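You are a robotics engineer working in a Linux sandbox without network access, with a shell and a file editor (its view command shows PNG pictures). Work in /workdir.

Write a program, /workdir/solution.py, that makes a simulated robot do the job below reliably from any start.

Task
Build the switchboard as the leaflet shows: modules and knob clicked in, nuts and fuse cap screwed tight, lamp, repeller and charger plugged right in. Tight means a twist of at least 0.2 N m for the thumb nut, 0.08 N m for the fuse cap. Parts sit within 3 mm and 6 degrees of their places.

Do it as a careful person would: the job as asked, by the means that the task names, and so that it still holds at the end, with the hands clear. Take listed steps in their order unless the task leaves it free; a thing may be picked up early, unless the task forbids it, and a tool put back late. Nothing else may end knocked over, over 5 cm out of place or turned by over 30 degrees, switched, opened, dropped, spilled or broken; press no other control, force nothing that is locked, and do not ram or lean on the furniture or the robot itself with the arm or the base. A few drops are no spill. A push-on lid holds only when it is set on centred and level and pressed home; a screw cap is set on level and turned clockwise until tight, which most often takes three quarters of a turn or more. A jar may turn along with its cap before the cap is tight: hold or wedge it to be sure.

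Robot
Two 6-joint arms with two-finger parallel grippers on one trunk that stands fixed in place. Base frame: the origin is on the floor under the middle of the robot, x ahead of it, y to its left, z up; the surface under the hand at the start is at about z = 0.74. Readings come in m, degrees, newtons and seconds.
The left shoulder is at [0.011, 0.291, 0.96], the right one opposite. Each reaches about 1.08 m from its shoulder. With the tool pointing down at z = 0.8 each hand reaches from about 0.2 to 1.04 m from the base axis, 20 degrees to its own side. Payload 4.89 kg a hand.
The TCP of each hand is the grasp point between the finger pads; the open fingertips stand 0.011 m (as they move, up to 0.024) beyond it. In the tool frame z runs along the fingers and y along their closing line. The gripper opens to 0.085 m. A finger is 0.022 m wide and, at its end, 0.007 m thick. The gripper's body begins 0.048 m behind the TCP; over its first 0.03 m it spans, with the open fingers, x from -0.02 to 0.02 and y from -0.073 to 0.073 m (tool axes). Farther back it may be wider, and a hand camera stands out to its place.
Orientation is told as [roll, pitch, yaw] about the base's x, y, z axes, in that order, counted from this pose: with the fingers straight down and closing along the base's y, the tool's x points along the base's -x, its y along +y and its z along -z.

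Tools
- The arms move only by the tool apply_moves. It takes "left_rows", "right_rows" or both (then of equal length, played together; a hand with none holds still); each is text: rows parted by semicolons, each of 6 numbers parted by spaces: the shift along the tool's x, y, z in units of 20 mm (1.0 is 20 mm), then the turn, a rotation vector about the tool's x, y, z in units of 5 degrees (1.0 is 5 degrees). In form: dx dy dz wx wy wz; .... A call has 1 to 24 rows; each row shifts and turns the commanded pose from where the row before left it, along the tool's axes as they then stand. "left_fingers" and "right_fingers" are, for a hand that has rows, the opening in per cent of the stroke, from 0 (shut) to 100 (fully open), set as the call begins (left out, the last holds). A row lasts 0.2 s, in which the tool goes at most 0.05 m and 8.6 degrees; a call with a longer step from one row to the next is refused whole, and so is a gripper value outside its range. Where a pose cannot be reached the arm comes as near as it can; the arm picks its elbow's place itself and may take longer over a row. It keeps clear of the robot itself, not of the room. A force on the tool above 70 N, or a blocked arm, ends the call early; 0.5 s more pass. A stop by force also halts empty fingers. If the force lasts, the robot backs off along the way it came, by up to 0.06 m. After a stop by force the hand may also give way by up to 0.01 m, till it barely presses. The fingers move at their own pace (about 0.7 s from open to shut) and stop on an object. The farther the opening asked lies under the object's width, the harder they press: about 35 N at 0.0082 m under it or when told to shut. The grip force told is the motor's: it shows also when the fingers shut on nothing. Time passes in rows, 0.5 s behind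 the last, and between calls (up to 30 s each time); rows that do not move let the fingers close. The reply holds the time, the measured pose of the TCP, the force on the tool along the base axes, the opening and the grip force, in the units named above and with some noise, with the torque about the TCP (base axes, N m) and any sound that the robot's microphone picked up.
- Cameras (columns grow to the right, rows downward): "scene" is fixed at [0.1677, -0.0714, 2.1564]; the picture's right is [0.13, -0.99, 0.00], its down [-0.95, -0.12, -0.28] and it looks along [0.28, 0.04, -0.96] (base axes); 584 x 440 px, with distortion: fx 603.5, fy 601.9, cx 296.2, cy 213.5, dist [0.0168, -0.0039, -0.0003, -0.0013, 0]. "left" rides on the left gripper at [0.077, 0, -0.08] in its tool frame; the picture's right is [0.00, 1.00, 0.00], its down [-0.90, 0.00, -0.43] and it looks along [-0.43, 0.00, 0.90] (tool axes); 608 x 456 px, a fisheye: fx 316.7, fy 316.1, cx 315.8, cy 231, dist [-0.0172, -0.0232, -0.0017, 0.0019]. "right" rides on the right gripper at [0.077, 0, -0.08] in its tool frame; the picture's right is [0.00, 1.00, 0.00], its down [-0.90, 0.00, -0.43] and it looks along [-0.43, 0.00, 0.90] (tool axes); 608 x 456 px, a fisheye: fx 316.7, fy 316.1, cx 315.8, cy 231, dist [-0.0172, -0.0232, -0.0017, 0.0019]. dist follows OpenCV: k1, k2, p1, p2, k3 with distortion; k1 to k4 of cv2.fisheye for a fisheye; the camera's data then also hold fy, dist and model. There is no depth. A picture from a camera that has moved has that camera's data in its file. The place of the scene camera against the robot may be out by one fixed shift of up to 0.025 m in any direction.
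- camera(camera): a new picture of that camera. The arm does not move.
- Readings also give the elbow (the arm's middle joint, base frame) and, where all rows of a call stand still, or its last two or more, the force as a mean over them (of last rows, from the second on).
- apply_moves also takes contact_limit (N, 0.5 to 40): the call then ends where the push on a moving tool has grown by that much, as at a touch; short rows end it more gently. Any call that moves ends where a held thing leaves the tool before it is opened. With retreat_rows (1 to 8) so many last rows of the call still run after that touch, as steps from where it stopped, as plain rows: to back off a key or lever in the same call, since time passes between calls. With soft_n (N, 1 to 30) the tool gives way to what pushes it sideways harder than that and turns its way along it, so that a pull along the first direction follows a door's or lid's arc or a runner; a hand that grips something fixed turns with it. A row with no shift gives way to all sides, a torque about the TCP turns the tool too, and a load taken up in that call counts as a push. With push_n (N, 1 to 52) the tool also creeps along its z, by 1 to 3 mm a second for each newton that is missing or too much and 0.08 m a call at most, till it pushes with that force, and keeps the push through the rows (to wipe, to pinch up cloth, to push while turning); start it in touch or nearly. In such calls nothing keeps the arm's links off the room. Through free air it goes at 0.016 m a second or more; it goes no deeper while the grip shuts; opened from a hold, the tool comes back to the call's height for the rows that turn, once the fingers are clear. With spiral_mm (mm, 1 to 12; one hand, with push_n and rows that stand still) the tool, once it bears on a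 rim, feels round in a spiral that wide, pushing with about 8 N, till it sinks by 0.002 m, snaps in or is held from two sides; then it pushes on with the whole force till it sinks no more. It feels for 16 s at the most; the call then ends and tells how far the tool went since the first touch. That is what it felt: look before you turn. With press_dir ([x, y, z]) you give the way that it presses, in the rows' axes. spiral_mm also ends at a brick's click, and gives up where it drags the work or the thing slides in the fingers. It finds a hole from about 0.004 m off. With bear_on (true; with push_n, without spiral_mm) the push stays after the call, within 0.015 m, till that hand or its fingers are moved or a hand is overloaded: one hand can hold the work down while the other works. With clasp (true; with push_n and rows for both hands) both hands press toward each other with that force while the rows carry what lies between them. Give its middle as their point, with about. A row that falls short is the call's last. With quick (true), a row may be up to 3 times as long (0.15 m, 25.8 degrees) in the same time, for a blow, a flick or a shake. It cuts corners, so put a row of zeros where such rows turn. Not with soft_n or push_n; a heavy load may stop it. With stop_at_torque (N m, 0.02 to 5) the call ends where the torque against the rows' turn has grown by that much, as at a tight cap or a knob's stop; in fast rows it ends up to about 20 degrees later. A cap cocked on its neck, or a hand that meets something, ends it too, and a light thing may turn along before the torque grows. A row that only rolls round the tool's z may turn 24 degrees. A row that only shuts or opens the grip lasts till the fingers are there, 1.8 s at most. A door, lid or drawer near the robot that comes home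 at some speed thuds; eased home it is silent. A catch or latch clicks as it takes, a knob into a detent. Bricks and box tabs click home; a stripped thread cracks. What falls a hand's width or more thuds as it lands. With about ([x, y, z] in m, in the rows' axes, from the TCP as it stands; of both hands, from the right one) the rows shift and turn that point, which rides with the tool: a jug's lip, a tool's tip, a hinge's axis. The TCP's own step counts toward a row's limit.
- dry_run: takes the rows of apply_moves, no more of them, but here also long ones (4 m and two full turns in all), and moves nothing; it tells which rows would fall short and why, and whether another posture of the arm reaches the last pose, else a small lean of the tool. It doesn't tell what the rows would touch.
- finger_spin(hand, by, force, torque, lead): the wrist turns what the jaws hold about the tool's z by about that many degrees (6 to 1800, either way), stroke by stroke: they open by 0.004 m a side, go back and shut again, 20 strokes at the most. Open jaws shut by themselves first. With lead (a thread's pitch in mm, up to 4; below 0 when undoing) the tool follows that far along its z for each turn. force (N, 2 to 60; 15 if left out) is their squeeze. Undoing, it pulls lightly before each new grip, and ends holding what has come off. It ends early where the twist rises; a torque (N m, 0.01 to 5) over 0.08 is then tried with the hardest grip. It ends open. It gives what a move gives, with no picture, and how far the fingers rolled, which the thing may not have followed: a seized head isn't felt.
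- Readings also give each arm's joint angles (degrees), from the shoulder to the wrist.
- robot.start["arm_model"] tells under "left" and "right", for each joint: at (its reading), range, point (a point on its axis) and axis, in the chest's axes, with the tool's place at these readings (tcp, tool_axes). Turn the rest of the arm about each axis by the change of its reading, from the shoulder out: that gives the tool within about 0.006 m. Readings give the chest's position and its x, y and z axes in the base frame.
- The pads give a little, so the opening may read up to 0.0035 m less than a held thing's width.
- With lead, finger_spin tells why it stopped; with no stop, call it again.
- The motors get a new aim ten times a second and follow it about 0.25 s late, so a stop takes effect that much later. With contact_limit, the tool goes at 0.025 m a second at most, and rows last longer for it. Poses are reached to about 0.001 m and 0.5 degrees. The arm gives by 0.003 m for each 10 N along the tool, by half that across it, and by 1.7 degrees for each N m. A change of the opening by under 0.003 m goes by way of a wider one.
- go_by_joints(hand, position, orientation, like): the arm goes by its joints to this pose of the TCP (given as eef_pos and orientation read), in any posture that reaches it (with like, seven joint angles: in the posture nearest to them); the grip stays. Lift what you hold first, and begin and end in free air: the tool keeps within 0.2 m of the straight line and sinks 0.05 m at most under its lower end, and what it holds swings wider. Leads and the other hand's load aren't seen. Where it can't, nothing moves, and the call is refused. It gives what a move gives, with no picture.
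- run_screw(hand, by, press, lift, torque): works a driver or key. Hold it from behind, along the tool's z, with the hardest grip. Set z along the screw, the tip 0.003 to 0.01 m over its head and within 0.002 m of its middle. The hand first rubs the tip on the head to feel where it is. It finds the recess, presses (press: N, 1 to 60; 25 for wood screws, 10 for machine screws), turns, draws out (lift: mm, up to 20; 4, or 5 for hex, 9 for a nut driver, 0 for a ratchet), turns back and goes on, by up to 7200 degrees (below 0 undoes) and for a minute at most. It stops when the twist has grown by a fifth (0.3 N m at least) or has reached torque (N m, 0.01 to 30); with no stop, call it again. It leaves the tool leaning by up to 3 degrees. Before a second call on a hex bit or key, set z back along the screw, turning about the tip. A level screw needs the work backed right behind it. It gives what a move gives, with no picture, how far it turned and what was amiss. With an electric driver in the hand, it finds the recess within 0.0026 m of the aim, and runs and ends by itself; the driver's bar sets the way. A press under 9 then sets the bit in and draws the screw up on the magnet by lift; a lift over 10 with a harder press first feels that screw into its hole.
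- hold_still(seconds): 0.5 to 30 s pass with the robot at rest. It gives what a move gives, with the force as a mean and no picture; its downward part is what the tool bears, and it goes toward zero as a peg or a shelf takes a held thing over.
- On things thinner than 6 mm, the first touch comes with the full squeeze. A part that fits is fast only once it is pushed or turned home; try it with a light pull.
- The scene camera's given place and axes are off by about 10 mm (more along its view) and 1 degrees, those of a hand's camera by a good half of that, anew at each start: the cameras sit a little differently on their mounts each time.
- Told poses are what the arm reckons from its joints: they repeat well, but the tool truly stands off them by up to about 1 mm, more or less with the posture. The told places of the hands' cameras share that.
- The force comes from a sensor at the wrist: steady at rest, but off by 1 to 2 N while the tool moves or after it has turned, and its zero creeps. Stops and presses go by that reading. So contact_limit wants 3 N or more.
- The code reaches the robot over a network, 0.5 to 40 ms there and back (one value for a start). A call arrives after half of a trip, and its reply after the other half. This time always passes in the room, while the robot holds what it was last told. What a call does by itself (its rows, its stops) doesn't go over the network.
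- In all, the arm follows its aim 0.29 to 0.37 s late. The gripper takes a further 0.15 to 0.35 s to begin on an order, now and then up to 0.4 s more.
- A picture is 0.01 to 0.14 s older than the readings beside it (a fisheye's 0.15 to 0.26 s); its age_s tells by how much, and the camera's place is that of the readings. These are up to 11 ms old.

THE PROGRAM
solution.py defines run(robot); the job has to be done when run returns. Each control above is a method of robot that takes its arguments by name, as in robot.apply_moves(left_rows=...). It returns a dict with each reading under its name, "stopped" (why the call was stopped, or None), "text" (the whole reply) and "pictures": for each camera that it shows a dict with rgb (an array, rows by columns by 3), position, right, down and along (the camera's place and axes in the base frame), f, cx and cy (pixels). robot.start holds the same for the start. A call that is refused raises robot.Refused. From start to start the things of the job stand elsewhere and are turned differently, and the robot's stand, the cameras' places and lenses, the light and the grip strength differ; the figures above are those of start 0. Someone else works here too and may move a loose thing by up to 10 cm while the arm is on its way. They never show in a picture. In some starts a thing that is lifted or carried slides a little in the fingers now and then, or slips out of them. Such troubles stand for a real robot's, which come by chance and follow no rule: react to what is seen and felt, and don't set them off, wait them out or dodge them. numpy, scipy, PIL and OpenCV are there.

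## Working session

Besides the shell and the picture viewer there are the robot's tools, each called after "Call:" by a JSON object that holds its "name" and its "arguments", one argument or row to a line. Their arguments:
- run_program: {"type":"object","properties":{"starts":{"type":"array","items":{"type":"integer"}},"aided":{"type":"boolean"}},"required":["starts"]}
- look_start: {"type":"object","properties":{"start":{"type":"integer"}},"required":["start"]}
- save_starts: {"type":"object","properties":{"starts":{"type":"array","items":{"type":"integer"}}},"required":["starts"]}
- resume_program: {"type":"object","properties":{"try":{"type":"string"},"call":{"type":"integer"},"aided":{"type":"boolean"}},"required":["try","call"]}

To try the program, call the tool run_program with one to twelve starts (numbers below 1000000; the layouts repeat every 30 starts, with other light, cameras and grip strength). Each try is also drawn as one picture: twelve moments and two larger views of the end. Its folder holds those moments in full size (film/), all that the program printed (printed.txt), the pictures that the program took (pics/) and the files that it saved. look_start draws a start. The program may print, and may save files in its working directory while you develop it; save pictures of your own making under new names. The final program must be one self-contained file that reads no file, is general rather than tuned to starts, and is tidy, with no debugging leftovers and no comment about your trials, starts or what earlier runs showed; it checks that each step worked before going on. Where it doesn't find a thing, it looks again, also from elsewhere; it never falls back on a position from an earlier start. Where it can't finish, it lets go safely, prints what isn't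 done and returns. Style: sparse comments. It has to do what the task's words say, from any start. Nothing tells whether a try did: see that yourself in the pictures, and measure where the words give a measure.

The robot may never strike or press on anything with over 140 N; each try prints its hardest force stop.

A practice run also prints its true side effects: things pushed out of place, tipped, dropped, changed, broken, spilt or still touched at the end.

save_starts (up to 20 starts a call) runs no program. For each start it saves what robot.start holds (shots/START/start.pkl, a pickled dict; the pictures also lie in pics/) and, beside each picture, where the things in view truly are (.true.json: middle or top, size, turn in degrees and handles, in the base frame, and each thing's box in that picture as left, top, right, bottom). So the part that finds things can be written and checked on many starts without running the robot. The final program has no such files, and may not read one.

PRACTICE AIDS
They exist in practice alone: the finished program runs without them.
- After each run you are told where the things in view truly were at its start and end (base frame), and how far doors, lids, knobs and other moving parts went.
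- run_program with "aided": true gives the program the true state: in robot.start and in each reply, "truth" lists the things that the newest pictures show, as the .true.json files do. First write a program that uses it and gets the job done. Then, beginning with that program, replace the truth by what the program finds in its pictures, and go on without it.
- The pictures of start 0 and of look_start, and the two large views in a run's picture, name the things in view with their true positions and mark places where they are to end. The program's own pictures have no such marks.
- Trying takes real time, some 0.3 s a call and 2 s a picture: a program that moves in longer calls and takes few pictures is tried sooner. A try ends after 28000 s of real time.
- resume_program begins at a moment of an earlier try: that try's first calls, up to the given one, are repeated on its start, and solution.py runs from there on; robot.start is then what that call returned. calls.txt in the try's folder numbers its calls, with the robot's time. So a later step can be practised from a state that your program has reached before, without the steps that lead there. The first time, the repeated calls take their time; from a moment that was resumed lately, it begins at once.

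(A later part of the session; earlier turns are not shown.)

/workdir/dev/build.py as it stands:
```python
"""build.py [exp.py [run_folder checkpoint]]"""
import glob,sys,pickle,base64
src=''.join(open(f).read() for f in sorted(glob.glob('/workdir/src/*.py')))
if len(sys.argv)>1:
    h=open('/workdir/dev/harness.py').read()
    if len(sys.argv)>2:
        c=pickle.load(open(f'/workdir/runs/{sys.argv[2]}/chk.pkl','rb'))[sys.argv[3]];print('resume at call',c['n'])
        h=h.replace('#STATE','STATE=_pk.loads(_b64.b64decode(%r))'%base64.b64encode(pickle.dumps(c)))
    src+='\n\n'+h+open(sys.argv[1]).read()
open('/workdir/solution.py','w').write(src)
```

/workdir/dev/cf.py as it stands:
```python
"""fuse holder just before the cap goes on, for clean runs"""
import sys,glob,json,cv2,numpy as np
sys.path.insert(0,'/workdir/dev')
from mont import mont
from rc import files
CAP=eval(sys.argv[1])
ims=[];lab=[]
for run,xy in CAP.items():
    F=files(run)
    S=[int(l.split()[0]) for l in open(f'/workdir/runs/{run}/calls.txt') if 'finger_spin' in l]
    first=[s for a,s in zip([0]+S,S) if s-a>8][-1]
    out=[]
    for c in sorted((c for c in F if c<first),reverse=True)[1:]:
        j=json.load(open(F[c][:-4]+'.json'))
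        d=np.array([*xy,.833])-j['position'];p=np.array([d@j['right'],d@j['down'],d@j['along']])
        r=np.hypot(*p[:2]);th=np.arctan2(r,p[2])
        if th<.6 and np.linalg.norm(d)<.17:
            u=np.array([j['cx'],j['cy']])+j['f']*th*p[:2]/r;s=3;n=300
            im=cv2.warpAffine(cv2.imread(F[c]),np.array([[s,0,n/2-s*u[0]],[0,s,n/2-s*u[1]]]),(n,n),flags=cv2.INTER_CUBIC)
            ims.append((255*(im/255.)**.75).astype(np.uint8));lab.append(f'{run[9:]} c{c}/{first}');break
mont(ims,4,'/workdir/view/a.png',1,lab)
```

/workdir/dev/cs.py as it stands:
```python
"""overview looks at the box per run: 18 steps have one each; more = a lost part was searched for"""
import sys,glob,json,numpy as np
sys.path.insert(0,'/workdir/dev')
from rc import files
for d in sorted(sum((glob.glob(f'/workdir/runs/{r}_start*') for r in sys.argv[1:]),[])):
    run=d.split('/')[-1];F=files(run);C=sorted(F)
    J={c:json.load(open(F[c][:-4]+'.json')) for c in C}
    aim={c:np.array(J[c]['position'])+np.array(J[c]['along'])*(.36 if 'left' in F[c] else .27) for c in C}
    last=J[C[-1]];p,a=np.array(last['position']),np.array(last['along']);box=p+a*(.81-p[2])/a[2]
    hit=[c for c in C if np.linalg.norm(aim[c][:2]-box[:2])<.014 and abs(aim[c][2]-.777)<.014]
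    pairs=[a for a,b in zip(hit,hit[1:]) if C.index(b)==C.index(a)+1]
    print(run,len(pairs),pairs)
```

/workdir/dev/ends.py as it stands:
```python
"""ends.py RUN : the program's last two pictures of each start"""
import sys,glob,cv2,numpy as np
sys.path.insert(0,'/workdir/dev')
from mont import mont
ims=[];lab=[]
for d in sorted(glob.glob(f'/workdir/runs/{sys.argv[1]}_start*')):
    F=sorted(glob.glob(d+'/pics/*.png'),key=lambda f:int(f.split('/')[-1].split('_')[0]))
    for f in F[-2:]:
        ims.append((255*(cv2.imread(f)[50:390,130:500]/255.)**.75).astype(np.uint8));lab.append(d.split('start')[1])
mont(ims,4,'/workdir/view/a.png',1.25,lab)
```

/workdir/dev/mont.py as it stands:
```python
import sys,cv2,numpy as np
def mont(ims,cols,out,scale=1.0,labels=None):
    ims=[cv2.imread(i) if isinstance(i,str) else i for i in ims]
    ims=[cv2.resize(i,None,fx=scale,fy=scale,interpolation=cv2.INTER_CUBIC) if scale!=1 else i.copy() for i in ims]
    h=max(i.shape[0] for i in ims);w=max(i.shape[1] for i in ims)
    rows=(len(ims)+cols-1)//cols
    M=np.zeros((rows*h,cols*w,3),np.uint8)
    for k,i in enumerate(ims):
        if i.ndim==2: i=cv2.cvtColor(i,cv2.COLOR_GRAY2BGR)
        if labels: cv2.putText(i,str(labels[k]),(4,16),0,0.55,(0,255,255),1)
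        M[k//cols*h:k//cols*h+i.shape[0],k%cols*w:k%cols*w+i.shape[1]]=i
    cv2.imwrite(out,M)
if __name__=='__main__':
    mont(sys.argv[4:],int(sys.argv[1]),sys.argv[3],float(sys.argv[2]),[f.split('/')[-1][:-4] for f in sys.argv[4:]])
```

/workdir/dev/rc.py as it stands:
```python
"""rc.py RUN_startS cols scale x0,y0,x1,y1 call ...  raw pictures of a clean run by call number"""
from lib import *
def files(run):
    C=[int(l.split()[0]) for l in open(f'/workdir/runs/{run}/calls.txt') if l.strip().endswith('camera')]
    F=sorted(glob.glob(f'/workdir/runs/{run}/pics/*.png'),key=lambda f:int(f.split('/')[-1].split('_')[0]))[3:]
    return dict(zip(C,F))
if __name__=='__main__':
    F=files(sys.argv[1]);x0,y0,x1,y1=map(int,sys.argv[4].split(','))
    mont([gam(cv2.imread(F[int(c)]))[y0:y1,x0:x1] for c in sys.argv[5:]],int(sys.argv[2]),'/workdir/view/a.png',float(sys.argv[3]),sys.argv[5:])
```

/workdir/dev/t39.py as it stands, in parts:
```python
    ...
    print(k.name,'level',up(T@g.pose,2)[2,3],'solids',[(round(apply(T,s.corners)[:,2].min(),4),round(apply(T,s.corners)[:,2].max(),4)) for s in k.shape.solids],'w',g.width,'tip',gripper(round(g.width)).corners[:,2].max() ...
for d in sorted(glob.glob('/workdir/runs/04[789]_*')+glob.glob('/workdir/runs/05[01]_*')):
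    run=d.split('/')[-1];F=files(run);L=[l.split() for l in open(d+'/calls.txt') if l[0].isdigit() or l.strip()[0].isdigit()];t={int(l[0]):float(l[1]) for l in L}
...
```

Call:
{"name": "resume_program", "arguments": {
  "try": "051_start457",
  "call": 427
}}

```text
start 457: the program ran to its end; ended at 1284 s after 57 calls; force stops 0; side effects: none; picture: runs/055_start457/film.png
truly, at the start (base frame, m): surface box middle [0.565, 0.035, 0.777], turned -90.0 degrees; module grid middle [0.593, 0.382, 0.757], turned 111.0 degrees; cover plate middle [0.826, 0.362, 0.772], turned -90.0 degrees; cartridge fuse middle [0.59, -0.366, 0.76], turned 56.0 degrees; socket module middle [0.788, -0.17, 0.764], turned -90.0 degrees; switch module middle [0.681, -0.132, 0.766], turned -112.0 degrees; switch module middle [0.703, -0.199, 0.766], turned -90.0 degrees; socket module middle [0.788, -0.245, 0.764], turned -90.0 degrees; fuse module middle [0.682, -0.248, 0.77], turned 95.0 degrees; pilot module middle [0.703, -0.287, 0.765], turned -90.0 degrees; dimmer module middle [0.703, -0.331, 0.771], turned -90.0 degrees; switch module middle [0.702, -0.426, 0.758], turned -152.0 degrees; socket module middle [0.788, -0.32, 0.764], turned -90.0 degrees; thumb nut middle [0.499, -0.137, 0.747], turned -172.0 degrees; thumb nut middle [0.469, -0.186, 0.747], turned -19.0 degrees; fuse cap middle [0.427, -0.293, 0.752], turned -53.0 degrees
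truly, at the end (base frame, m): surface box middle [0.564, 0.034, 0.777], turned -90.0 degrees; module grid middle [0.564, 0.035, 0.792], turned -90.0 degrees; cover plate middle [0.565, 0.034, 0.81], turned 90.0 degrees; cartridge fuse middle [0.59, -0.366, 0.76], turned 56.0 degrees; socket module middle [0.598, 0.083, 0.794], turned -90.0 degrees; switch module middle [0.598, 0.023, 0.795], turned -90.0 degrees; switch module middle [0.598, 0.047, 0.795], turned -90.0 degrees; socket module middle [0.597, -0.013, 0.794], turned -90.0 degrees; fuse module middle [0.532, 0.095, 0.799], turned -89.0 degrees; pilot module middle [0.532, 0.071, 0.794], turned -90.0 degrees; dimmer module middle [0.531, 0.047, 0.8], turned 89.0 degrees; switch module middle [0.531, 0.023, 0.796], turned -90.0 degrees; socket module middle [0.531, -0.013, 0.794], turned -90.0 degrees; thumb nut middle [0.564, -0.056, 0.812], turned 168.0 degrees; thumb nut middle [0.565, 0.124, 0.812], turned -72.0 degrees; fuse cap middle [0.427, -0.293, 0.752], turned -53.0 degrees
spin (800, 15, 0.08) z 0.8431 -> 0.8431 w 0.0 twist 0.0 the jaws are shut, and hold nothing
spin (800, 15, 0.08) z 0.8363 -> 0.8365 w 38.1 twist 0.08 the twist at the wrist rose to the torqu
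spin (45, 40, 0.32) z 0.8366 -> 0.8366 w 38.1 twist 0.32 the twist at the wrist rose to the torqu
spin (800, 15, 0.08) z 0.8352 -> 0.8352 w 39.7 twist 0.08 the twist at the wrist rose to the torqu
spin (45, 40, 0.32) z 0.8352 -> 0.8352 w 38.7 twist 0.32 the twist at the wrist rose to the torqu
done
spin (800, 15, 0.08) z 0.8347 -> 0.8347 w 38.4 twist 0.08 the twist at the wrist rose to the torqu
spin (45, 40, 0.32) z 0.8358 -> 0.8358 w 38.4 twist 0.32 the twist at the wrist rose to the torqu
done
```

```bash
cd /workdir; python dev/build.py && cmp solution.py bak/solution056.py && python -c "import solution" && tail -5 solution.py
```

```text
                job.park(arm)
    left_over = [step.kind.name for step in STEPS if step not in job.done]
    print('Not fitted: ' + ', '.join(left_over) if left_over else 'All parts are fitted.')
    if job.clicks_owed() > 0:
        print(f'{job.clicks_owed()} of the fitted parts may not be clicked in.')
```

Call:
{"name": "run_program", "arguments": {
  "starts": [510,513,515,519,522,527,530,536]
}}

```text
start 510: the program ran to its end; ended at 1726 s after 629 calls; force stops 0; side effects: none; picture: runs/056_start510/film.png
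truly, at the start (base frame, m): surface box middle [0.463, 0.035, 0.777], turned 125.0 degrees; module grid middle [0.498, 0.312, 0.756], turned 24.0 degrees; cover plate middle [0.703, 0.383, 0.772], turned -80.0 degrees; cartridge fuse middle [0.573, -0.447, 0.752], turned -96.0 degrees; socket module middle [0.688, -0.17, 0.764], turned -90.0 degrees; switch module middle [0.603, -0.155, 0.766], turned -90.0 degrees; switch module middle [0.603, -0.199, 0.766], turned -90.0 degrees; socket module middle [0.688, -0.245, 0.764], turned -90.0 degrees; fuse module middle [0.603, -0.243, 0.77], turned -90.0 degrees; pilot module middle [0.603, -0.287, 0.765], turned -90.0 degrees; dimmer module middle [0.603, -0.331, 0.771], turned -90.0 degrees; switch module middle [0.637, -0.455, 0.758], turned -14.0 degrees; socket module middle [0.688, -0.32, 0.764], turned -90.0 degrees; thumb nut middle [0.523, -0.165, 0.755], turned -90.0 degrees; thumb nut middle [0.457, -0.199, 0.747], turned -158.0 degrees; fuse cap middle [0.511, -0.342, 0.76], turned 31.0 degrees
truly, at the end (base frame, m): surface box middle [0.462, 0.034, 0.777], turned 126.0 degrees; module grid middle [0.462, 0.035, 0.792], turned 126.0 degrees; cover plate middle [0.462, 0.035, 0.81], turned -54.0 degrees; socket module middle [0.463, -0.024, 0.794], turned -54.0 degrees; switch module middle [0.428, 0.025, 0.795], turned -54.0 degrees; switch module middle [0.442, 0.005, 0.795], turned 126.0 degrees; socket module middle [0.407, 0.054, 0.794], turned -54.0 degrees; fuse module middle [0.524, 0.005, 0.799], turned 127.0 degrees; pilot module middle [0.51, 0.024, 0.795], turned -55.0 degrees; dimmer module middle [0.496, 0.044, 0.8], turned -54.0 degrees; switch module middle [0.482, 0.064, 0.795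], turned 126.0 degrees; socket module middle [0.461, 0.093, 0.794], turned -54.0 degrees; thumb nut middle [0.515, -0.039, 0.812], turned -129.0 degrees; thumb nut middle [0.41, 0.108, 0.812], turned -152.0 degrees; fuse cap middle [0.524, 0.005, 0.827], turned 57.0 degrees; dimmer knob middle [0.496, 0.044, 0.821], turned -151.0 degrees
All parts are fitted.

start 513: the program ran to its end; ended at 1655 s after 600 calls; force stops 0; side effects: none; picture: runs/056_start513/film.png
truly, at the start (base frame, m): surface box middle [0.458, -0.094, 0.777], turned -8.0 degrees; module grid middle [0.479, 0.22, 0.755], turned 8.0 degrees; cover plate middle [0.803, 0.286, 0.759], turned -172.0 degrees; cartridge fuse middle [0.535, -0.534, 0.752], turned 173.0 degrees; socket module middle [0.688, -0.27, 0.764], turned -90.0 degrees; switch module middle [0.603, -0.255, 0.766], turned -90.0 degrees; switch module middle [0.603, -0.299, 0.766], turned -90.0 degrees; socket module middle [0.703, -0.336, 0.764], turned 89.0 degrees; fuse module middle [0.603, -0.343, 0.77], turned -90.0 degrees; pilot module middle [0.603, -0.387, 0.765], turned -90.0 degrees; dimmer module middle [0.565, -0.458, 0.771], turned -149.0 degrees; switch module middle [0.604, -0.533, 0.758], turned -83.0 degrees; socket module middle [0.688, -0.42, 0.764], turned -90.0 degrees; thumb nut middle [0.431, -0.253, 0.747], turned 62.0 degrees; thumb nut middle [0.519, -0.344, 0.755], turned -19.0 degrees; fuse cap middle [0.486, -0.459, 0.76], turned -3.0 degrees
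truly, at the end (base frame, m): surface box middle [0.458, -0.096, 0.777], turned -7.0 degrees; module grid middle [0.457, -0.096, 0.792], turned -8.0 degrees; cover plate middle [0.458, -0.097, 0.81], turned 172.0 degrees; cartridge fuse middle [0.393, -0.121, 0.823], turned -120.0 degrees; socket module middle [0.414, -0.057, 0.794], turned -7.0 degrees; switch module middle [0.464, -0.13, 0.795], turned 172.0 degrees; switch module middle [0.473, -0.065, 0.795], turned -8.0 degrees; socket module middle [0.509, -0.07, 0.794], turned 172.0 degrees; fuse module middle [0.393, -0.121, 0.8], turned -7.0 degrees; pilot module middle [0.417, -0.124, 0.795], turned -8.0 degrees; dimmer module middle [0.441, -0.127, 0.8], turned 172.0 degrees; switch module middle [0.45, -0.061, 0.795], turned -8.0 degrees; socket module middle [0.5, -0.135, 0.794], turned -8.0 degrees; thumb nut middle [0.547, -0.108, 0.812], turned 39.0 degrees; thumb nut middle [0.369, -0.084, 0.812], turned 22.0 degrees; fuse cap middle [0.393, -0.121, 0.827], turned 28.0 degrees
All parts are fitted.

start 515: the program ran to its end; ended at 1879 s after 714 calls; force stops 0; side effects: none; picture: runs/056_start515/film.png
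truly, at the start (base frame, m): surface box middle [0.619, -0.018, 0.777], turned -100.0 degrees; module grid middle [0.481, 0.261, 0.752], turned -89.0 degrees; cover plate middle [0.737, 0.304, 0.772], turned -90.0 degrees; cartridge fuse middle [0.548, -0.489, 0.752], turned -170.0 degrees; socket module middle [0.746, -0.216, 0.764], turned -118.0 degrees; switch module middle [0.653, -0.205, 0.766], turned -90.0 degrees; switch module middle [0.653, -0.249, 0.766], turned -90.0 degrees; socket module middle [0.738, -0.295, 0.764], turned -90.0 degrees; fuse module middle [0.653, -0.293, 0.77], turned -90.0 degrees; pilot module middle [0.653, -0.337, 0.765], turned -90.0 degrees; dimmer module middle [0.653, -0.381, 0.771], turned -90.0 degrees; switch module middle [0.64, -0.476, 0.758], turned -113.0 degrees; socket module middle [0.738, -0.37, 0.764], turned -90.0 degrees; thumb nut middle [0.599, -0.197, 0.755], turned 120.0 degrees; thumb nut middle [0.526, -0.264, 0.751], turned -119.0 degrees; fuse cap middle [0.503, -0.389, 0.752], turned -96.0 degrees
truly, at the end (base frame, m): surface box middle [0.618, -0.018, 0.777], turned -100.0 degrees; module grid middle [0.618, -0.019, 0.792], turned -100.0 degrees; cover plate middle [0.618, -0.019, 0.81], turned 80.0 degrees; socket module middle [0.659, 0.023, 0.794], turned -100.0 degrees; switch module middle [0.652, -0.013, 0.796], turned -100.0 degrees; switch module middle [0.649, -0.037, 0.795], turned -100.0 degrees; socket module middle [0.642, -0.072, 0.794], turned -100.0 degrees; fuse module middle [0.596, 0.046, 0.8], turned 82.0 degrees; pilot module middle [0.592, 0.022, 0.794], turned 80.0 degrees; dimmer module middle [0.588, -0.001, 0.8], turned 80.0 degrees; switch module middle [0.584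, -0.025, 0.795], turned -100.0 degrees; socket module middle [0.577, -0.06, 0.794], turned -100.0 degrees; thumb nut middle [0.634, 0.07, 0.812], turned 115.0 degrees; thumb nut middle [0.603, -0.107, 0.812], turned -157.0 degrees; fuse cap middle [0.596, 0.046, 0.827], turned -93.0 degrees; dimmer knob middle [0.588, -0.001, 0.821], turned -82.0 degrees
All parts are fitted.

start 519: the program ran to its end; ended at 1640 s after 616 calls; force stops 0; side effects: none; picture: runs/056_start519/film.png
truly, at the start (base frame, m): surface box middle [0.439, 0.024, 0.777], turned -23.0 degrees; module grid middle [0.494, 0.386, 0.759], turned 52.0 degrees; cover plate middle [0.701, 0.375, 0.772], turned -91.0 degrees; cartridge fuse middle [0.583, -0.433, 0.752], turned 11.0 degrees; socket module middle [0.702, -0.139, 0.764], turned 42.0 degrees; switch module middle [0.625, -0.134, 0.766], turned -34.0 degrees; switch module middle [0.603, -0.199, 0.766], turned -90.0 degrees; socket module middle [0.674, -0.24, 0.764], turned 103.0 degrees; fuse module middle [0.603, -0.243, 0.77], turned -90.0 degrees; pilot module middle [0.603, -0.287, 0.765], turned -90.0 degrees; dimmer module middle [0.603, -0.331, 0.771], turned -90.0 degrees; switch module middle [0.603, -0.375, 0.766], turned -90.0 degrees; socket module middle [0.688, -0.32, 0.764], turned -90.0 degrees; thumb nut middle [0.501, -0.184, 0.755], turned 5.0 degrees; thumb nut middle [0.476, -0.237, 0.751], turned 98.0 degrees; fuse cap middle [0.434, -0.307, 0.752], turned -46.0 degrees
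truly, at the end (base frame, m): surface box middle [0.439, 0.022, 0.777], turned -23.0 degrees; module grid middle [0.439, 0.022, 0.792], turned -23.0 degrees; cover plate middle [0.439, 0.022, 0.81], turned 157.0 degrees; cartridge fuse middle [0.371, 0.014, 0.823], turned 12.0 degrees; socket module middle [0.408, 0.071, 0.794], turned 157.0 degrees; switch module middle [0.464, 0.048, 0.795], turned -23.0 degrees; switch module middle [0.441, 0.057, 0.795], turned 157.0 degrees; socket module middle [0.496, 0.033, 0.794], turned 157.0 degrees; fuse module middle [0.371, 0.015, 0.8], turned 157.0 degrees; pilot module middle [0.393, 0.005, 0.794], turned 156.0 degrees; dimmer module middle [0.416, -0.004, 0.8], turned -23.0 degrees; switch module middle [0.437, -0.014, 0.796], turned -23.0 degrees; socket module middle [0.471, -0.028, 0.794], turned -23.0 degrees; thumb nut middle [0.356, 0.057, 0.812], turned -21.0 degrees; thumb nut middle [0.522, -0.013, 0.812], turned 119.0 degrees; fuse cap middle [0.371, 0.014, 0.827], turned -46.0 degrees
All parts are fitted.

start 522: the program ran to its end; ended at 1635 s after 608 calls; force stops 0; side effects: none; picture: runs/056_start522/film.png
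truly, at the start (base frame, m): surface box middle [0.681, -0.079, 0.777], turned -83.0 degrees; module grid middle [0.392, 0.0, 0.747], turned -85.0 degrees; cover plate middle [0.678, 0.236, 0.772], turned -91.0 degrees; cartridge fuse middle [0.539, -0.498, 0.76], turned 38.0 degrees; socket module middle [0.688, -0.27, 0.764], turned -90.0 degrees; switch module middle [0.603, -0.255, 0.766], turned -90.0 degrees; switch module middle [0.603, -0.299, 0.766], turned -90.0 degrees; socket module middle [0.688, -0.345, 0.764], turned -90.0 degrees; fuse module middle [0.603, -0.343, 0.77], turned -90.0 degrees; pilot module middle [0.622, -0.395, 0.765], turned 132.0 degrees; dimmer module middle [0.573, -0.46, 0.771], turned 80.0 degrees; switch module middle [0.442, -0.552, 0.758], turned 24.0 degrees; socket module middle [0.688, -0.42, 0.764], turned -90.0 degrees; thumb nut middle [0.535, -0.273, 0.755], turned -59.0 degrees; thumb nut middle [0.441, -0.26, 0.747], turned 175.0 degrees; fuse cap middle [0.426, -0.331, 0.752], turned -176.0 degrees
truly, at the end (base frame, m): surface box middle [0.68, -0.079, 0.777], turned -83.0 degrees; module grid middle [0.68, -0.079, 0.792], turned -83.0 degrees; cover plate middle [0.68, -0.079, 0.81], turned -84.0 degrees; socket module middle [0.707, -0.028, 0.794], turned -84.0 degrees; switch module middle [0.714, -0.087, 0.795], turned -84.0 degrees; switch module middle [0.712, -0.064, 0.795], turned 96.0 degrees; socket module middle [0.718, -0.123, 0.794], turned -83.0 degrees; fuse module middle [0.64, -0.024, 0.799], turned -82.0 degrees; pilot module middle [0.643, -0.047, 0.794], turned -84.0 degrees; dimmer module middle [0.646, -0.071, 0.8], turned -83.0 degrees; switch module middle [0.649, -0.095, 0.795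], turned 95.0 degrees; socket module middle [0.653, -0.131, 0.794], turned -83.0 degrees; thumb nut middle [0.669, 0.01, 0.812], turned -114.0 degrees; thumb nut middle [0.69, -0.169, 0.812], turned 106.0 degrees; fuse cap middle [0.64, -0.024, 0.827], turned -145.0 degrees; night lamp middle [0.707, -0.027, 0.828], turned -84.0 degrees
All parts are fitted.

start 527: the program ran to its end; ended at 1776 s after 625 calls; force stops 0; side effects: none; picture: runs/056_start527/film.png
truly, at the start (base frame, m): surface box middle [0.527, 0.034, 0.777], turned 13.0 degrees; module grid middle [0.541, 0.355, 0.759], turned -102.0 degrees; cover plate middle [0.702, 0.321, 0.772], turned -102.0 degrees; cartridge fuse middle [0.481, -0.408, 0.752], turned -177.0 degrees; socket module middle [0.688, -0.17, 0.764], turned -90.0 degrees; switch module middle [0.603, -0.155, 0.766], turned -90.0 degrees; switch module middle [0.603, -0.199, 0.766], turned -90.0 degrees; socket module middle [0.688, -0.245, 0.764], turned -90.0 degrees; fuse module middle [0.603, -0.243, 0.77], turned -90.0 degrees; pilot module middle [0.603, -0.287, 0.765], turned -90.0 degrees; dimmer module middle [0.551, -0.353, 0.771], turned -51.0 degrees; switch module middle [0.599, -0.427, 0.758], turned 109.0 degrees; socket module middle [0.688, -0.32, 0.764], turned -90.0 degrees; thumb nut middle [0.49, -0.131, 0.755], turned 97.0 degrees; thumb nut middle [0.523, -0.225, 0.755], turned -90.0 degrees; fuse cap middle [0.492, -0.314, 0.76], turned -1.0 degrees
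truly, at the end (base frame, m): surface box middle [0.527, 0.034, 0.777], turned 13.0 degrees; module grid middle [0.528, 0.034, 0.792], turned 13.0 degrees; cover plate middle [0.528, 0.034, 0.81], turned -167.0 degrees; socket module middle [0.473, 0.055, 0.794], turned 13.0 degrees; switch module middle [0.509, 0.063, 0.795], turned -166.0 degrees; switch module middle [0.547, 0.005, 0.795], turned -167.0 degrees; socket module middle [0.567, 0.077, 0.794], turned 13.0 degrees; fuse module middle [0.477, -0.012, 0.8], turned -166.0 degrees; pilot module middle [0.5, -0.006, 0.795], turned -167.0 degrees; dimmer module middle [0.523, -0.001, 0.8], turned 13.0 degrees; switch module middle [0.532, 0.069, 0.795], turned -168.0 degrees; socket module middle [0.582, 0.012, 0.794], turned 13.0 degrees; thumb nut middle [0.439, 0.014, 0.812], turned 47.0 degrees; thumb nut middle [0.614, 0.054, 0.812], turned -72.0 degrees; fuse cap middle [0.477, -0.012, 0.827], turned 0.0 degrees; dimmer knob middle [0.523, -0.001, 0.821], turned -165.0 degrees
All parts are fitted.

start 530: the program ran to its end; ended at 1709 s after 622 calls; force stops 0; side effects: none; picture: runs/056_start530/film.png
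truly, at the start (base frame, m): surface box middle [0.612, 0.025, 0.777], turned -5.0 degrees; module grid middle [0.492, 0.329, 0.756], turned 10.0 degrees; cover plate middle [0.683, 0.345, 0.772], turned -78.0 degrees; cartridge fuse middle [0.493, -0.371, 0.76], turned 178.0 degrees; socket module middle [0.691, -0.119, 0.762], turned 163.0 degrees; switch module middle [0.58, -0.143, 0.766], turned 113.0 degrees; switch module middle [0.603, -0.199, 0.766], turned -90.0 degrees; socket module middle [0.688, -0.245, 0.764], turned -90.0 degrees; fuse module middle [0.603, -0.243, 0.77], turned -90.0 degrees; pilot module middle [0.603, -0.287, 0.765], turned -90.0 degrees; dimmer module middle [0.603, -0.331, 0.771], turned -90.0 degrees; switch module middle [0.667, -0.481, 0.758], turned 147.0 degrees; socket module middle [0.688, -0.32, 0.764], turned -90.0 degrees; thumb nut middle [0.407, -0.122, 0.747], turned -71.0 degrees; thumb nut middle [0.529, -0.236, 0.755], turned -159.0 degrees; fuse cap middle [0.417, -0.216, 0.752], turned -160.0 degrees
truly, at the end (base frame, m): surface box middle [0.611, 0.025, 0.777], turned -5.0 degrees; module grid middle [0.61, 0.024, 0.792], turned -5.0 degrees; cover plate middle [0.611, 0.025, 0.81], turned -6.0 degrees; cartridge fuse middle [0.548, -0.003, 0.823], turned -90.0 degrees; socket module middle [0.566, 0.062, 0.794], turned 175.0 degrees; switch module middle [0.619, -0.009, 0.795], turned 175.0 degrees; switch module middle [0.602, 0.059, 0.795], turned 175.0 degrees; socket module middle [0.661, 0.053, 0.794], turned -6.0 degrees; fuse module middle [0.548, -0.003, 0.8], turned 176.0 degrees; pilot module middle [0.571, -0.005, 0.795], turned 175.0 degrees; dimmer module middle [0.595, -0.007, 0.8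], turned -6.0 degrees; switch module middle [0.625, 0.056, 0.795], turned 175.0 degrees; socket module middle [0.655, -0.013, 0.794], turned -5.0 degrees; thumb nut middle [0.7, 0.016, 0.812], turned -171.0 degrees; thumb nut middle [0.521, 0.033, 0.812], turned -122.0 degrees; fuse cap middle [0.548, -0.003, 0.827], turned 167.0 degrees
All parts are fitted.

start 536: the program ran to its end; ended at 1839 s after 635 calls; force stops 0; side effects: none; picture: runs/056_start536/film.png
truly, at the start (base frame, m): surface box middle [0.574, -0.078, 0.777], turned 12.0 degrees; module grid middle [0.482, 0.252, 0.756], turned 6.0 degrees; cover plate middle [0.711, 0.194, 0.772], turned -97.0 degrees; cartridge fuse middle [0.542, -0.451, 0.76], turned 57.0 degrees; socket module middle [0.677, -0.249, 0.764], turned 76.0 degrees; switch module middle [0.603, -0.255, 0.766], turned -90.0 degrees; switch module middle [0.603, -0.299, 0.766], turned -90.0 degrees; socket module middle [0.688, -0.345, 0.764], turned -90.0 degrees; fuse module middle [0.603, -0.343, 0.77], turned -90.0 degrees; pilot module middle [0.603, -0.387, 0.765], turned -90.0 degrees; dimmer module middle [0.603, -0.431, 0.771], turned -90.0 degrees; switch module middle [0.594, -0.481, 0.766], turned -144.0 degrees; socket module middle [0.688, -0.42, 0.764], turned -90.0 degrees; thumb nut middle [0.392, -0.306, 0.747], turned 95.0 degrees; thumb nut middle [0.523, -0.325, 0.755], turned -90.0 degrees; fuse cap middle [0.485, -0.389, 0.76], turned 111.0 degrees
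truly, at the end (base frame, m): surface box middle [0.576, -0.078, 0.777], turned 12.0 degrees; module grid middle [0.576, -0.078, 0.792], turned 12.0 degrees; cover plate middle [0.576, -0.077, 0.81], turned 12.0 degrees; cartridge fuse middle [0.524, -0.123, 0.823], turned 148.0 degrees; socket module middle [0.522, -0.056, 0.794], turned 12.0 degrees; switch module middle [0.581, -0.043, 0.795], turned -168.0 degrees; switch module middle [0.557, -0.048, 0.795], turned 12.0 degrees; socket module middle [0.616, -0.036, 0.794], turned 12.0 degrees; fuse module middle [0.524, -0.123, 0.8], turned 13.0 degrees; pilot module middle [0.547, -0.117, 0.794], turned 13.0 degrees; dimmer module middle [0.571, -0.112, 0.8], turned 12.0 degrees; switch module middle [0.594, -0.108, 0.795], turned -168.0 degrees; socket module middle [0.63, -0.1, 0.794], turned 12.0 degrees; thumb nut middle [0.664, -0.059, 0.812], turned 99.0 degrees; thumb nut middle [0.488, -0.096, 0.812], turned -115.0 degrees; fuse cap middle [0.524, -0.123, 0.827], turned 173.0 degrees
All parts are fitted.
```

```bash
cd /workdir; cd dev; sed "s#glob.glob('/workdir/runs/04\[789\]_\*')+glob.glob('/workdir/runs/05\[01\]_\*')#glob.glob('/workdir/runs/05[67]_*')#;/^mont/d" t39.py > t43.py; python t43.py | tail -n +3; cd ..; python dev/cs.py 056; python dev/cf.py "{'056_start510':(.524,.005),'056_start515':(.596,.046),'056_start522':(.64,-.024),'056_start527':(.477,-.012)}"; cp view/a.png view/cf.png; python dev/ends.py 056
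```

```text
056_start510  61 53 47 17 7 14 [837.1] | 61 54 47 16 8 14 [837.0] | 60 25 13 [851.2] |
056_start513  62 54 47 8 7 14 [836.6] | 61 54 46 8 7 14 [837.2] | 60 25 12 [850.3] |
056_start515  64 54 48 16 [837.5] | 62 53 48 15 [837.1] | 61 25 13 [851.3] |
056_start519  62 53 46 15 [837.3] | 63 53 48 14 [836.5] | 60 24 13 [852.2] |
056_start522  61 54 47 14 [835.7] | 63 55 49 14 [836.0] | 60 26 12 [850.1] |
056_start527  63 56 48 8 7 8 22 7 7 13 [836.2] | 62 54 47 8 8 16 21 8 8 13 [835.2] | 61 26 14 [850.7] |
056_start530  64 55 48 15 [836.3] | 63 55 49 15 [836.5] | 61 26 13 [851.3] |
056_start536  62 54 47 8 7 16 [836.2] | 70 6 14 14 62 38 8 7 16 13 15 7 24 22 7 7 14 [836.5] | 61 25 13 [851.8] |
056_start510 19 [36, 62, 87, 112, 137, 163, 189, 232, 258, 284, 312, 338, 379, 420, 446, 471, 522, 555, 598]
056_start513 19 [36, 63, 89, 115, 142, 169, 196, 223, 249, 275, 303, 330, 371, 413, 439, 466, 500, 544, 570]
056_start515 22 [36, 63, 83, 116, 159, 185, 211, 238, 264, 283, 335, 363, 392, 419, 456, 474, 519, 547, 580, 614, 657, 684]
056_start519 19 [36, 62, 87, 112, 138, 164, 207, 234, 261, 288, 316, 343, 378, 431, 458, 484, 517, 559, 586]
056_start522 19 [36, 62, 87, 114, 141, 169, 195, 221, 248, 276, 304, 330, 367, 403, 428, 470, 504, 548, 578]
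056_start527 19 [36, 63, 88, 115, 141, 167, 209, 235, 261, 288, 316, 343, 391, 441, 466, 494, 527, 571, 597]
056_start530 20 [36, 63, 88, 107, 140, 165, 191, 232, 258, 283, 309, 336, 363, 400, 437, 462, 489, 523, 566, 593]
056_start536 19 [36, 63, 88, 131, 157, 184, 212, 238, 264, 292, 321, 349, 390, 453, 478, 503, 536, 579, 605]
```

View /workdir/view/a.png

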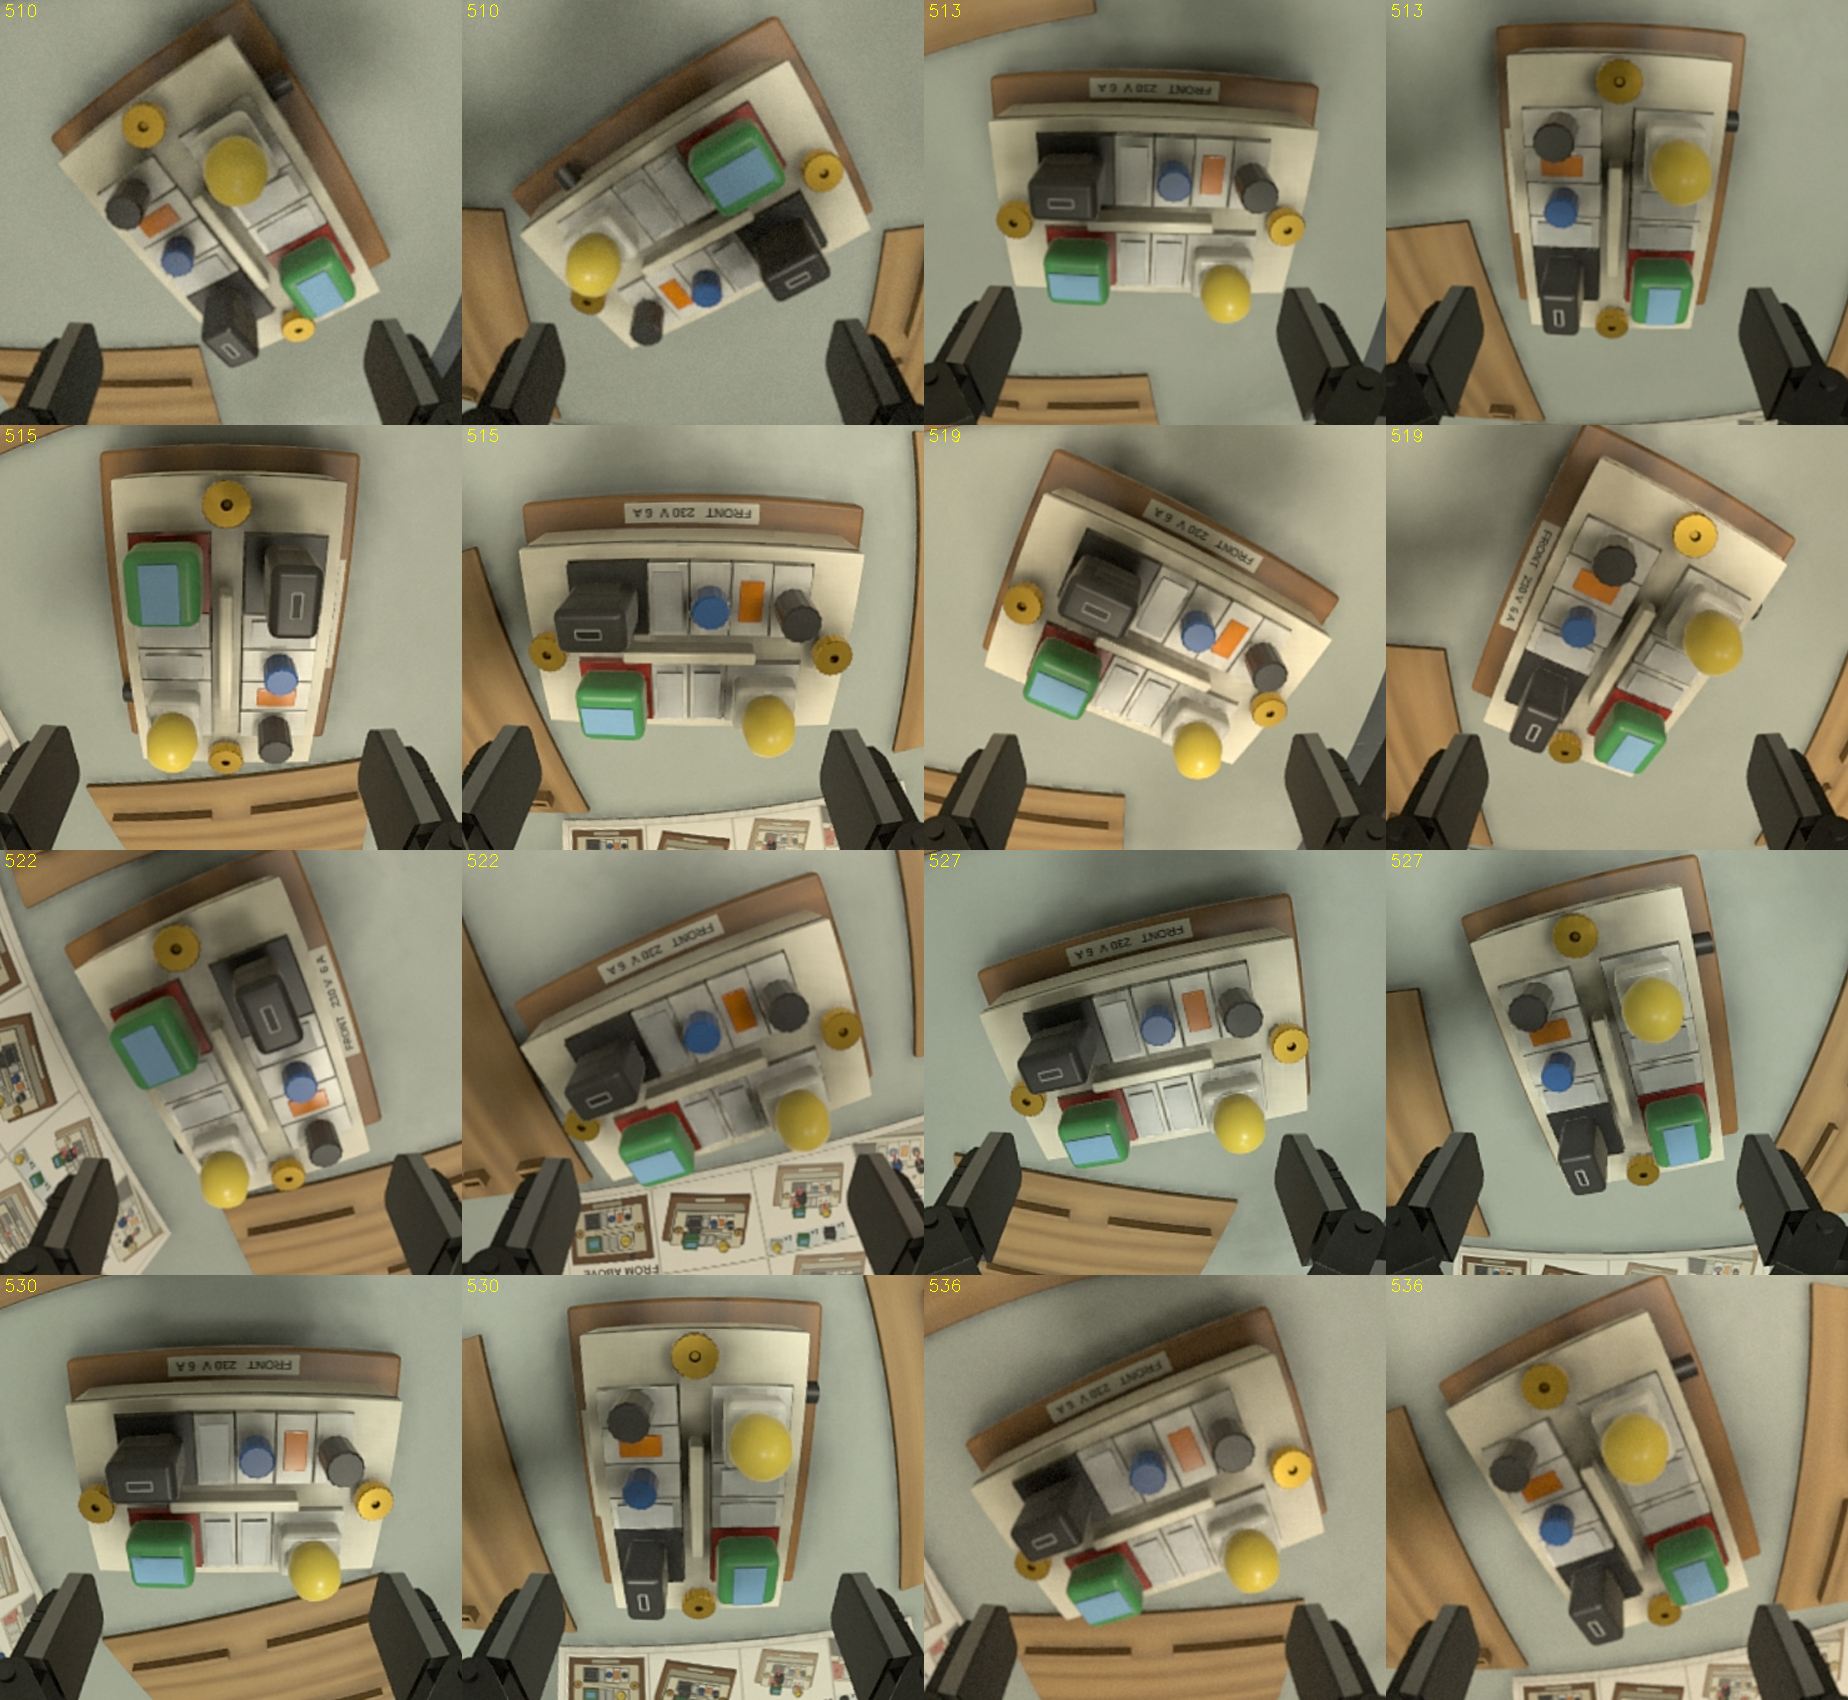

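View /workdir/view/cf.png

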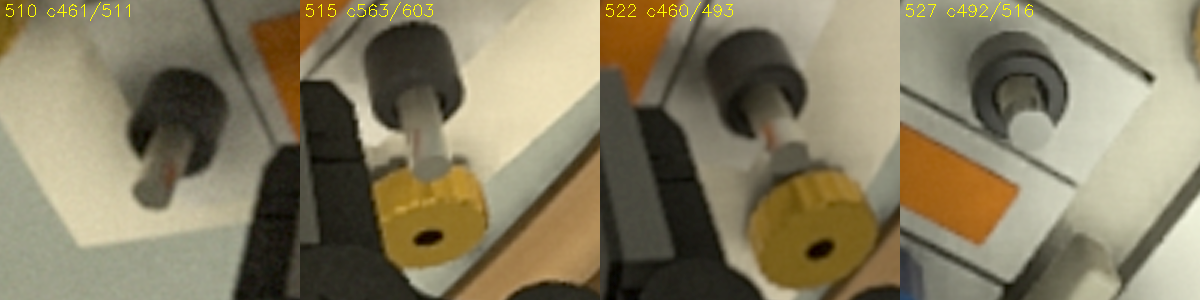

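Call:
{"name": "run_program", "arguments": {
  "starts": [601,608,618,629]
}}

```text
start 601: the program ran to its end; ended at 1695 s after 639 calls; force stops 0; side effects: none; picture: runs/057_start601/film.png
truly, at the start (base frame, m): surface box middle [0.589, -0.057, 0.777], turned 94.0 degrees; module grid middle [0.484, 0.279, 0.755], turned 14.0 degrees; cover plate middle [0.725, 0.235, 0.772], turned -90.0 degrees; cartridge fuse middle [0.49, -0.497, 0.76], turned -89.0 degrees; socket module middle [0.695, -0.237, 0.764], turned 107.0 degrees; switch module middle [0.531, -0.209, 0.751], turned -88.0 degrees; switch module middle [0.605, -0.277, 0.766], turned -130.0 degrees; socket module middle [0.688, -0.345, 0.764], turned -90.0 degrees; fuse module middle [0.603, -0.343, 0.77], turned -90.0 degrees; pilot module middle [0.603, -0.387, 0.765], turned -90.0 degrees; dimmer module middle [0.603, -0.431, 0.771], turned -90.0 degrees; switch module middle [0.556, -0.537, 0.758], turned -76.0 degrees; socket module middle [0.688, -0.42, 0.764], turned -90.0 degrees; thumb nut middle [0.494, -0.276, 0.755], turned 85.0 degrees; thumb nut middle [0.381, -0.268, 0.747], turned 25.0 degrees; fuse cap middle [0.519, -0.384, 0.76], turned 89.0 degrees
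truly, at the end (base frame, m): surface box middle [0.588, -0.057, 0.777], turned 94.0 degrees; module grid middle [0.588, -0.057, 0.792], turned 94.0 degrees; cover plate middle [0.588, -0.057, 0.81], turned -86.0 degrees; socket module middle [0.558, -0.108, 0.794], turned 94.0 degrees; switch module middle [0.62, -0.043, 0.795], turned -86.0 degrees; switch module middle [0.554, -0.048, 0.795], turned -86.0 degrees; socket module middle [0.551, -0.012, 0.794], turned -86.0 degrees; fuse module middle [0.625, -0.115, 0.8], turned 94.0 degrees; pilot module middle [0.623, -0.091, 0.794], turned 95.0 degrees; dimmer module middle [0.622, -0.067, 0.8], turned 94.0 degrees; switch module middle [0.556, -0.072, 0.795], turned 94.0 degrees; socket module middle [0.617, -0.007, 0.794], turned -86.0 degrees; thumb nut middle [0.582, 0.033, 0.812], turned 90.0 degrees; thumb nut middle [0.594, -0.147, 0.812], turned -29.0 degrees; fuse cap middle [0.625, -0.115, 0.827], turned 148.0 degrees; dimmer knob middle [0.622, -0.067, 0.821], turned 108.0 degrees
All parts are fitted.

start 608: the program ran to its end; ended at 1753 s after 636 calls; force stops 0; side effects: none; picture: runs/057_start608/film.png
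truly, at the start (base frame, m): surface box middle [0.533, -0.056, 0.777], turned 178.0 degrees; module grid middle [0.485, 0.237, 0.756], turned 4.0 degrees; cover plate middle [0.686, 0.278, 0.772], turned -88.0 degrees; cartridge fuse middle [0.536, -0.533, 0.752], turned 94.0 degrees; socket module middle [0.688, -0.27, 0.764], turned -90.0 degrees; switch module middle [0.603, -0.255, 0.766], turned -90.0 degrees; switch module middle [0.603, -0.299, 0.766], turned -90.0 degrees; socket module middle [0.688, -0.345, 0.764], turned -90.0 degrees; fuse module middle [0.603, -0.343, 0.77], turned -90.0 degrees; pilot module middle [0.603, -0.387, 0.765], turned -90.0 degrees; dimmer module middle [0.624, -0.458, 0.771], turned -31.0 degrees; switch module middle [0.598, -0.548, 0.758], turned -152.0 degrees; socket module middle [0.688, -0.42, 0.764], turned -90.0 degrees; thumb nut middle [0.517, -0.223, 0.751], turned 69.0 degrees; thumb nut middle [0.446, -0.345, 0.747], turned -144.0 degrees; fuse cap middle [0.51, -0.407, 0.76], turned 13.0 degrees
truly, at the end (base frame, m): surface box middle [0.532, -0.056, 0.777], turned 178.0 degrees; module grid middle [0.532, -0.055, 0.792], turned 178.0 degrees; cover plate middle [0.532, -0.055, 0.81], turned -2.0 degrees; cartridge fuse middle [0.593, -0.025, 0.823], turned 127.0 degrees; socket module middle [0.578, -0.09, 0.794], turned -2.0 degrees; switch module middle [0.518, -0.087, 0.795], turned 178.0 degrees; switch module middle [0.542, -0.089, 0.796], turned -2.0 degrees; socket module middle [0.482, -0.086, 0.794], turned -3.0 degrees; fuse module middle [0.593, -0.024, 0.8], turned -1.0 degrees; pilot module middle [0.569, -0.024, 0.795], turned -2.0 degrees; dimmer module middle [0.545, -0.022,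 0.8], turned -2.0 degrees; switch module middle [0.521, -0.021, 0.795], turned 178.0 degrees; socket module middle [0.485, -0.021, 0.794], turned -2.0 degrees; thumb nut middle [0.442, -0.052, 0.812], turned 17.0 degrees; thumb nut middle [0.621, -0.059, 0.812], turned -139.0 degrees; fuse cap middle [0.593, -0.025, 0.827], turned 74.0 degrees
All parts are fitted.

start 618: the program ran to its end; ended at 1721 s after 639 calls; force stops 0; side effects: none; picture: runs/057_start618/film.png
truly, at the start (base frame, m): surface box middle [0.466, 0.041, 0.777], turned -146.0 degrees; module grid middle [0.486, 0.356, 0.757], turned -45.0 degrees; cover plate middle [0.722, 0.347, 0.772], turned -88.0 degrees; cartridge fuse middle [0.33, -0.342, 0.752], turned 120.0 degrees; socket module middle [0.708, -0.158, 0.764], turned -77.0 degrees; switch module middle [0.603, -0.155, 0.766], turned -90.0 degrees; switch module middle [0.603, -0.199, 0.766], turned -90.0 degrees; socket module middle [0.698, -0.229, 0.764], turned 110.0 degrees; fuse module middle [0.603, -0.243, 0.77], turned -90.0 degrees; pilot module middle [0.603, -0.287, 0.765], turned -90.0 degrees; dimmer module middle [0.617, -0.332, 0.771], turned -90.0 degrees; switch module middle [0.573, -0.435, 0.758], turned -68.0 degrees; socket module middle [0.688, -0.32, 0.764], turned -90.0 degrees; thumb nut middle [0.533, -0.135, 0.755], turned 179.0 degrees; thumb nut middle [0.532, -0.209, 0.755], turned -69.0 degrees; fuse cap middle [0.404, -0.348, 0.752], turned -12.0 degrees
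truly, at the end (base frame, m): surface box middle [0.466, 0.041, 0.777], turned -146.0 degrees; module grid middle [0.466, 0.041, 0.792], turned -145.0 degrees; cover plate middle [0.466, 0.041, 0.81], turned -145.0 degrees; socket module middle [0.524, 0.041, 0.794], turned 35.0 degrees; switch module middle [0.437, 0.061, 0.795], turned -146.0 degrees; switch module middle [0.474, 0.007, 0.795], turned -145.0 degrees; socket module middle [0.445, -0.014, 0.794], turned -145.0 degrees; fuse module middle [0.496, 0.102, 0.8], turned -144.0 degrees; pilot module middle [0.477, 0.088, 0.794], turned 35.0 degrees; dimmer module middle [0.457, 0.075, 0.8], turned 35.0 degrees; switch module middle [0.494, 0.021, 0.796], turned 35.0 degrees; socket module middle [0.408, 0.041, 0.794], turned 35.0 degrees; thumb nut middle [0.391, -0.01, 0.812], turned 152.0 degrees; thumb nut middle [0.54, 0.092, 0.812], turned -7.0 degrees; fuse cap middle [0.496, 0.102, 0.827], turned 19.0 degrees; dimmer knob middle [0.457, 0.075, 0.821], turned 2.0 degrees
All parts are fitted.

start 629: the program ran to its end; ended at 1656 s after 640 calls; force stops 0; side effects: none; picture: runs/057_start629/film.png
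truly, at the start (base frame, m): surface box middle [0.659, -0.017, 0.777], turned 0.0 degrees; module grid middle [0.541, 0.263, 0.756], turned -177.0 degrees; cover plate middle [0.734, 0.369, 0.772], turned -71.0 degrees; cartridge fuse middle [0.597, -0.459, 0.752], turned 27.0 degrees; socket module middle [0.738, -0.22, 0.764], turned -90.0 degrees; switch module middle [0.637, -0.141, 0.751], turned -83.0 degrees; switch module middle [0.653, -0.249, 0.766], turned -90.0 degrees; socket module middle [0.738, -0.295, 0.764], turned -90.0 degrees; fuse module middle [0.653, -0.293, 0.77], turned -90.0 degrees; pilot module middle [0.653, -0.337, 0.765], turned -90.0 degrees; dimmer module middle [0.653, -0.381, 0.771], turned -90.0 degrees; switch module middle [0.64, -0.524, 0.758], turned 25.0 degrees; socket module middle [0.738, -0.37, 0.764], turned -90.0 degrees; thumb nut middle [0.489, -0.202, 0.747], turned 100.0 degrees; thumb nut middle [0.599, -0.262, 0.755], turned 162.0 degrees; fuse cap middle [0.599, -0.346, 0.76], turned 18.0 degrees
truly, at the end (base frame, m): surface box middle [0.658, -0.017, 0.777], turned 0.0 degrees; module grid middle [0.658, -0.018, 0.792], turned 0.0 degrees; cover plate middle [0.659, -0.018, 0.81], turned 0.0 degrees; socket module middle [0.61, 0.015, 0.794], turned 0.0 degrees; switch module middle [0.646, 0.015, 0.795], turned -180.0 degrees; switch module middle [0.67, 0.015, 0.795], turned -180.0 degrees; socket module middle [0.706, 0.015, 0.794], turned 1.0 degrees; fuse module middle [0.599, -0.051, 0.8], turned 1.0 degrees; pilot module middle [0.623, -0.05, 0.794], turned 1.0 degrees; dimmer module middle [0.647, -0.05, 0.8], turned 0.0 degrees; switch module middle [0.671, -0.051, 0.796], turned -180.0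 degrees; socket module middle [0.707, -0.051, 0.794], turned 0.0 degrees; thumb nut middle [0.748, -0.017, 0.812], turned 43.0 degrees; thumb nut middle [0.568, -0.018, 0.812], turned -162.0 degrees; fuse cap middle [0.599, -0.051, 0.827], turned 48.0 degrees; dimmer knob middle [0.647, -0.05, 0.821], turned -60.0 degrees
All parts are fitted.
```

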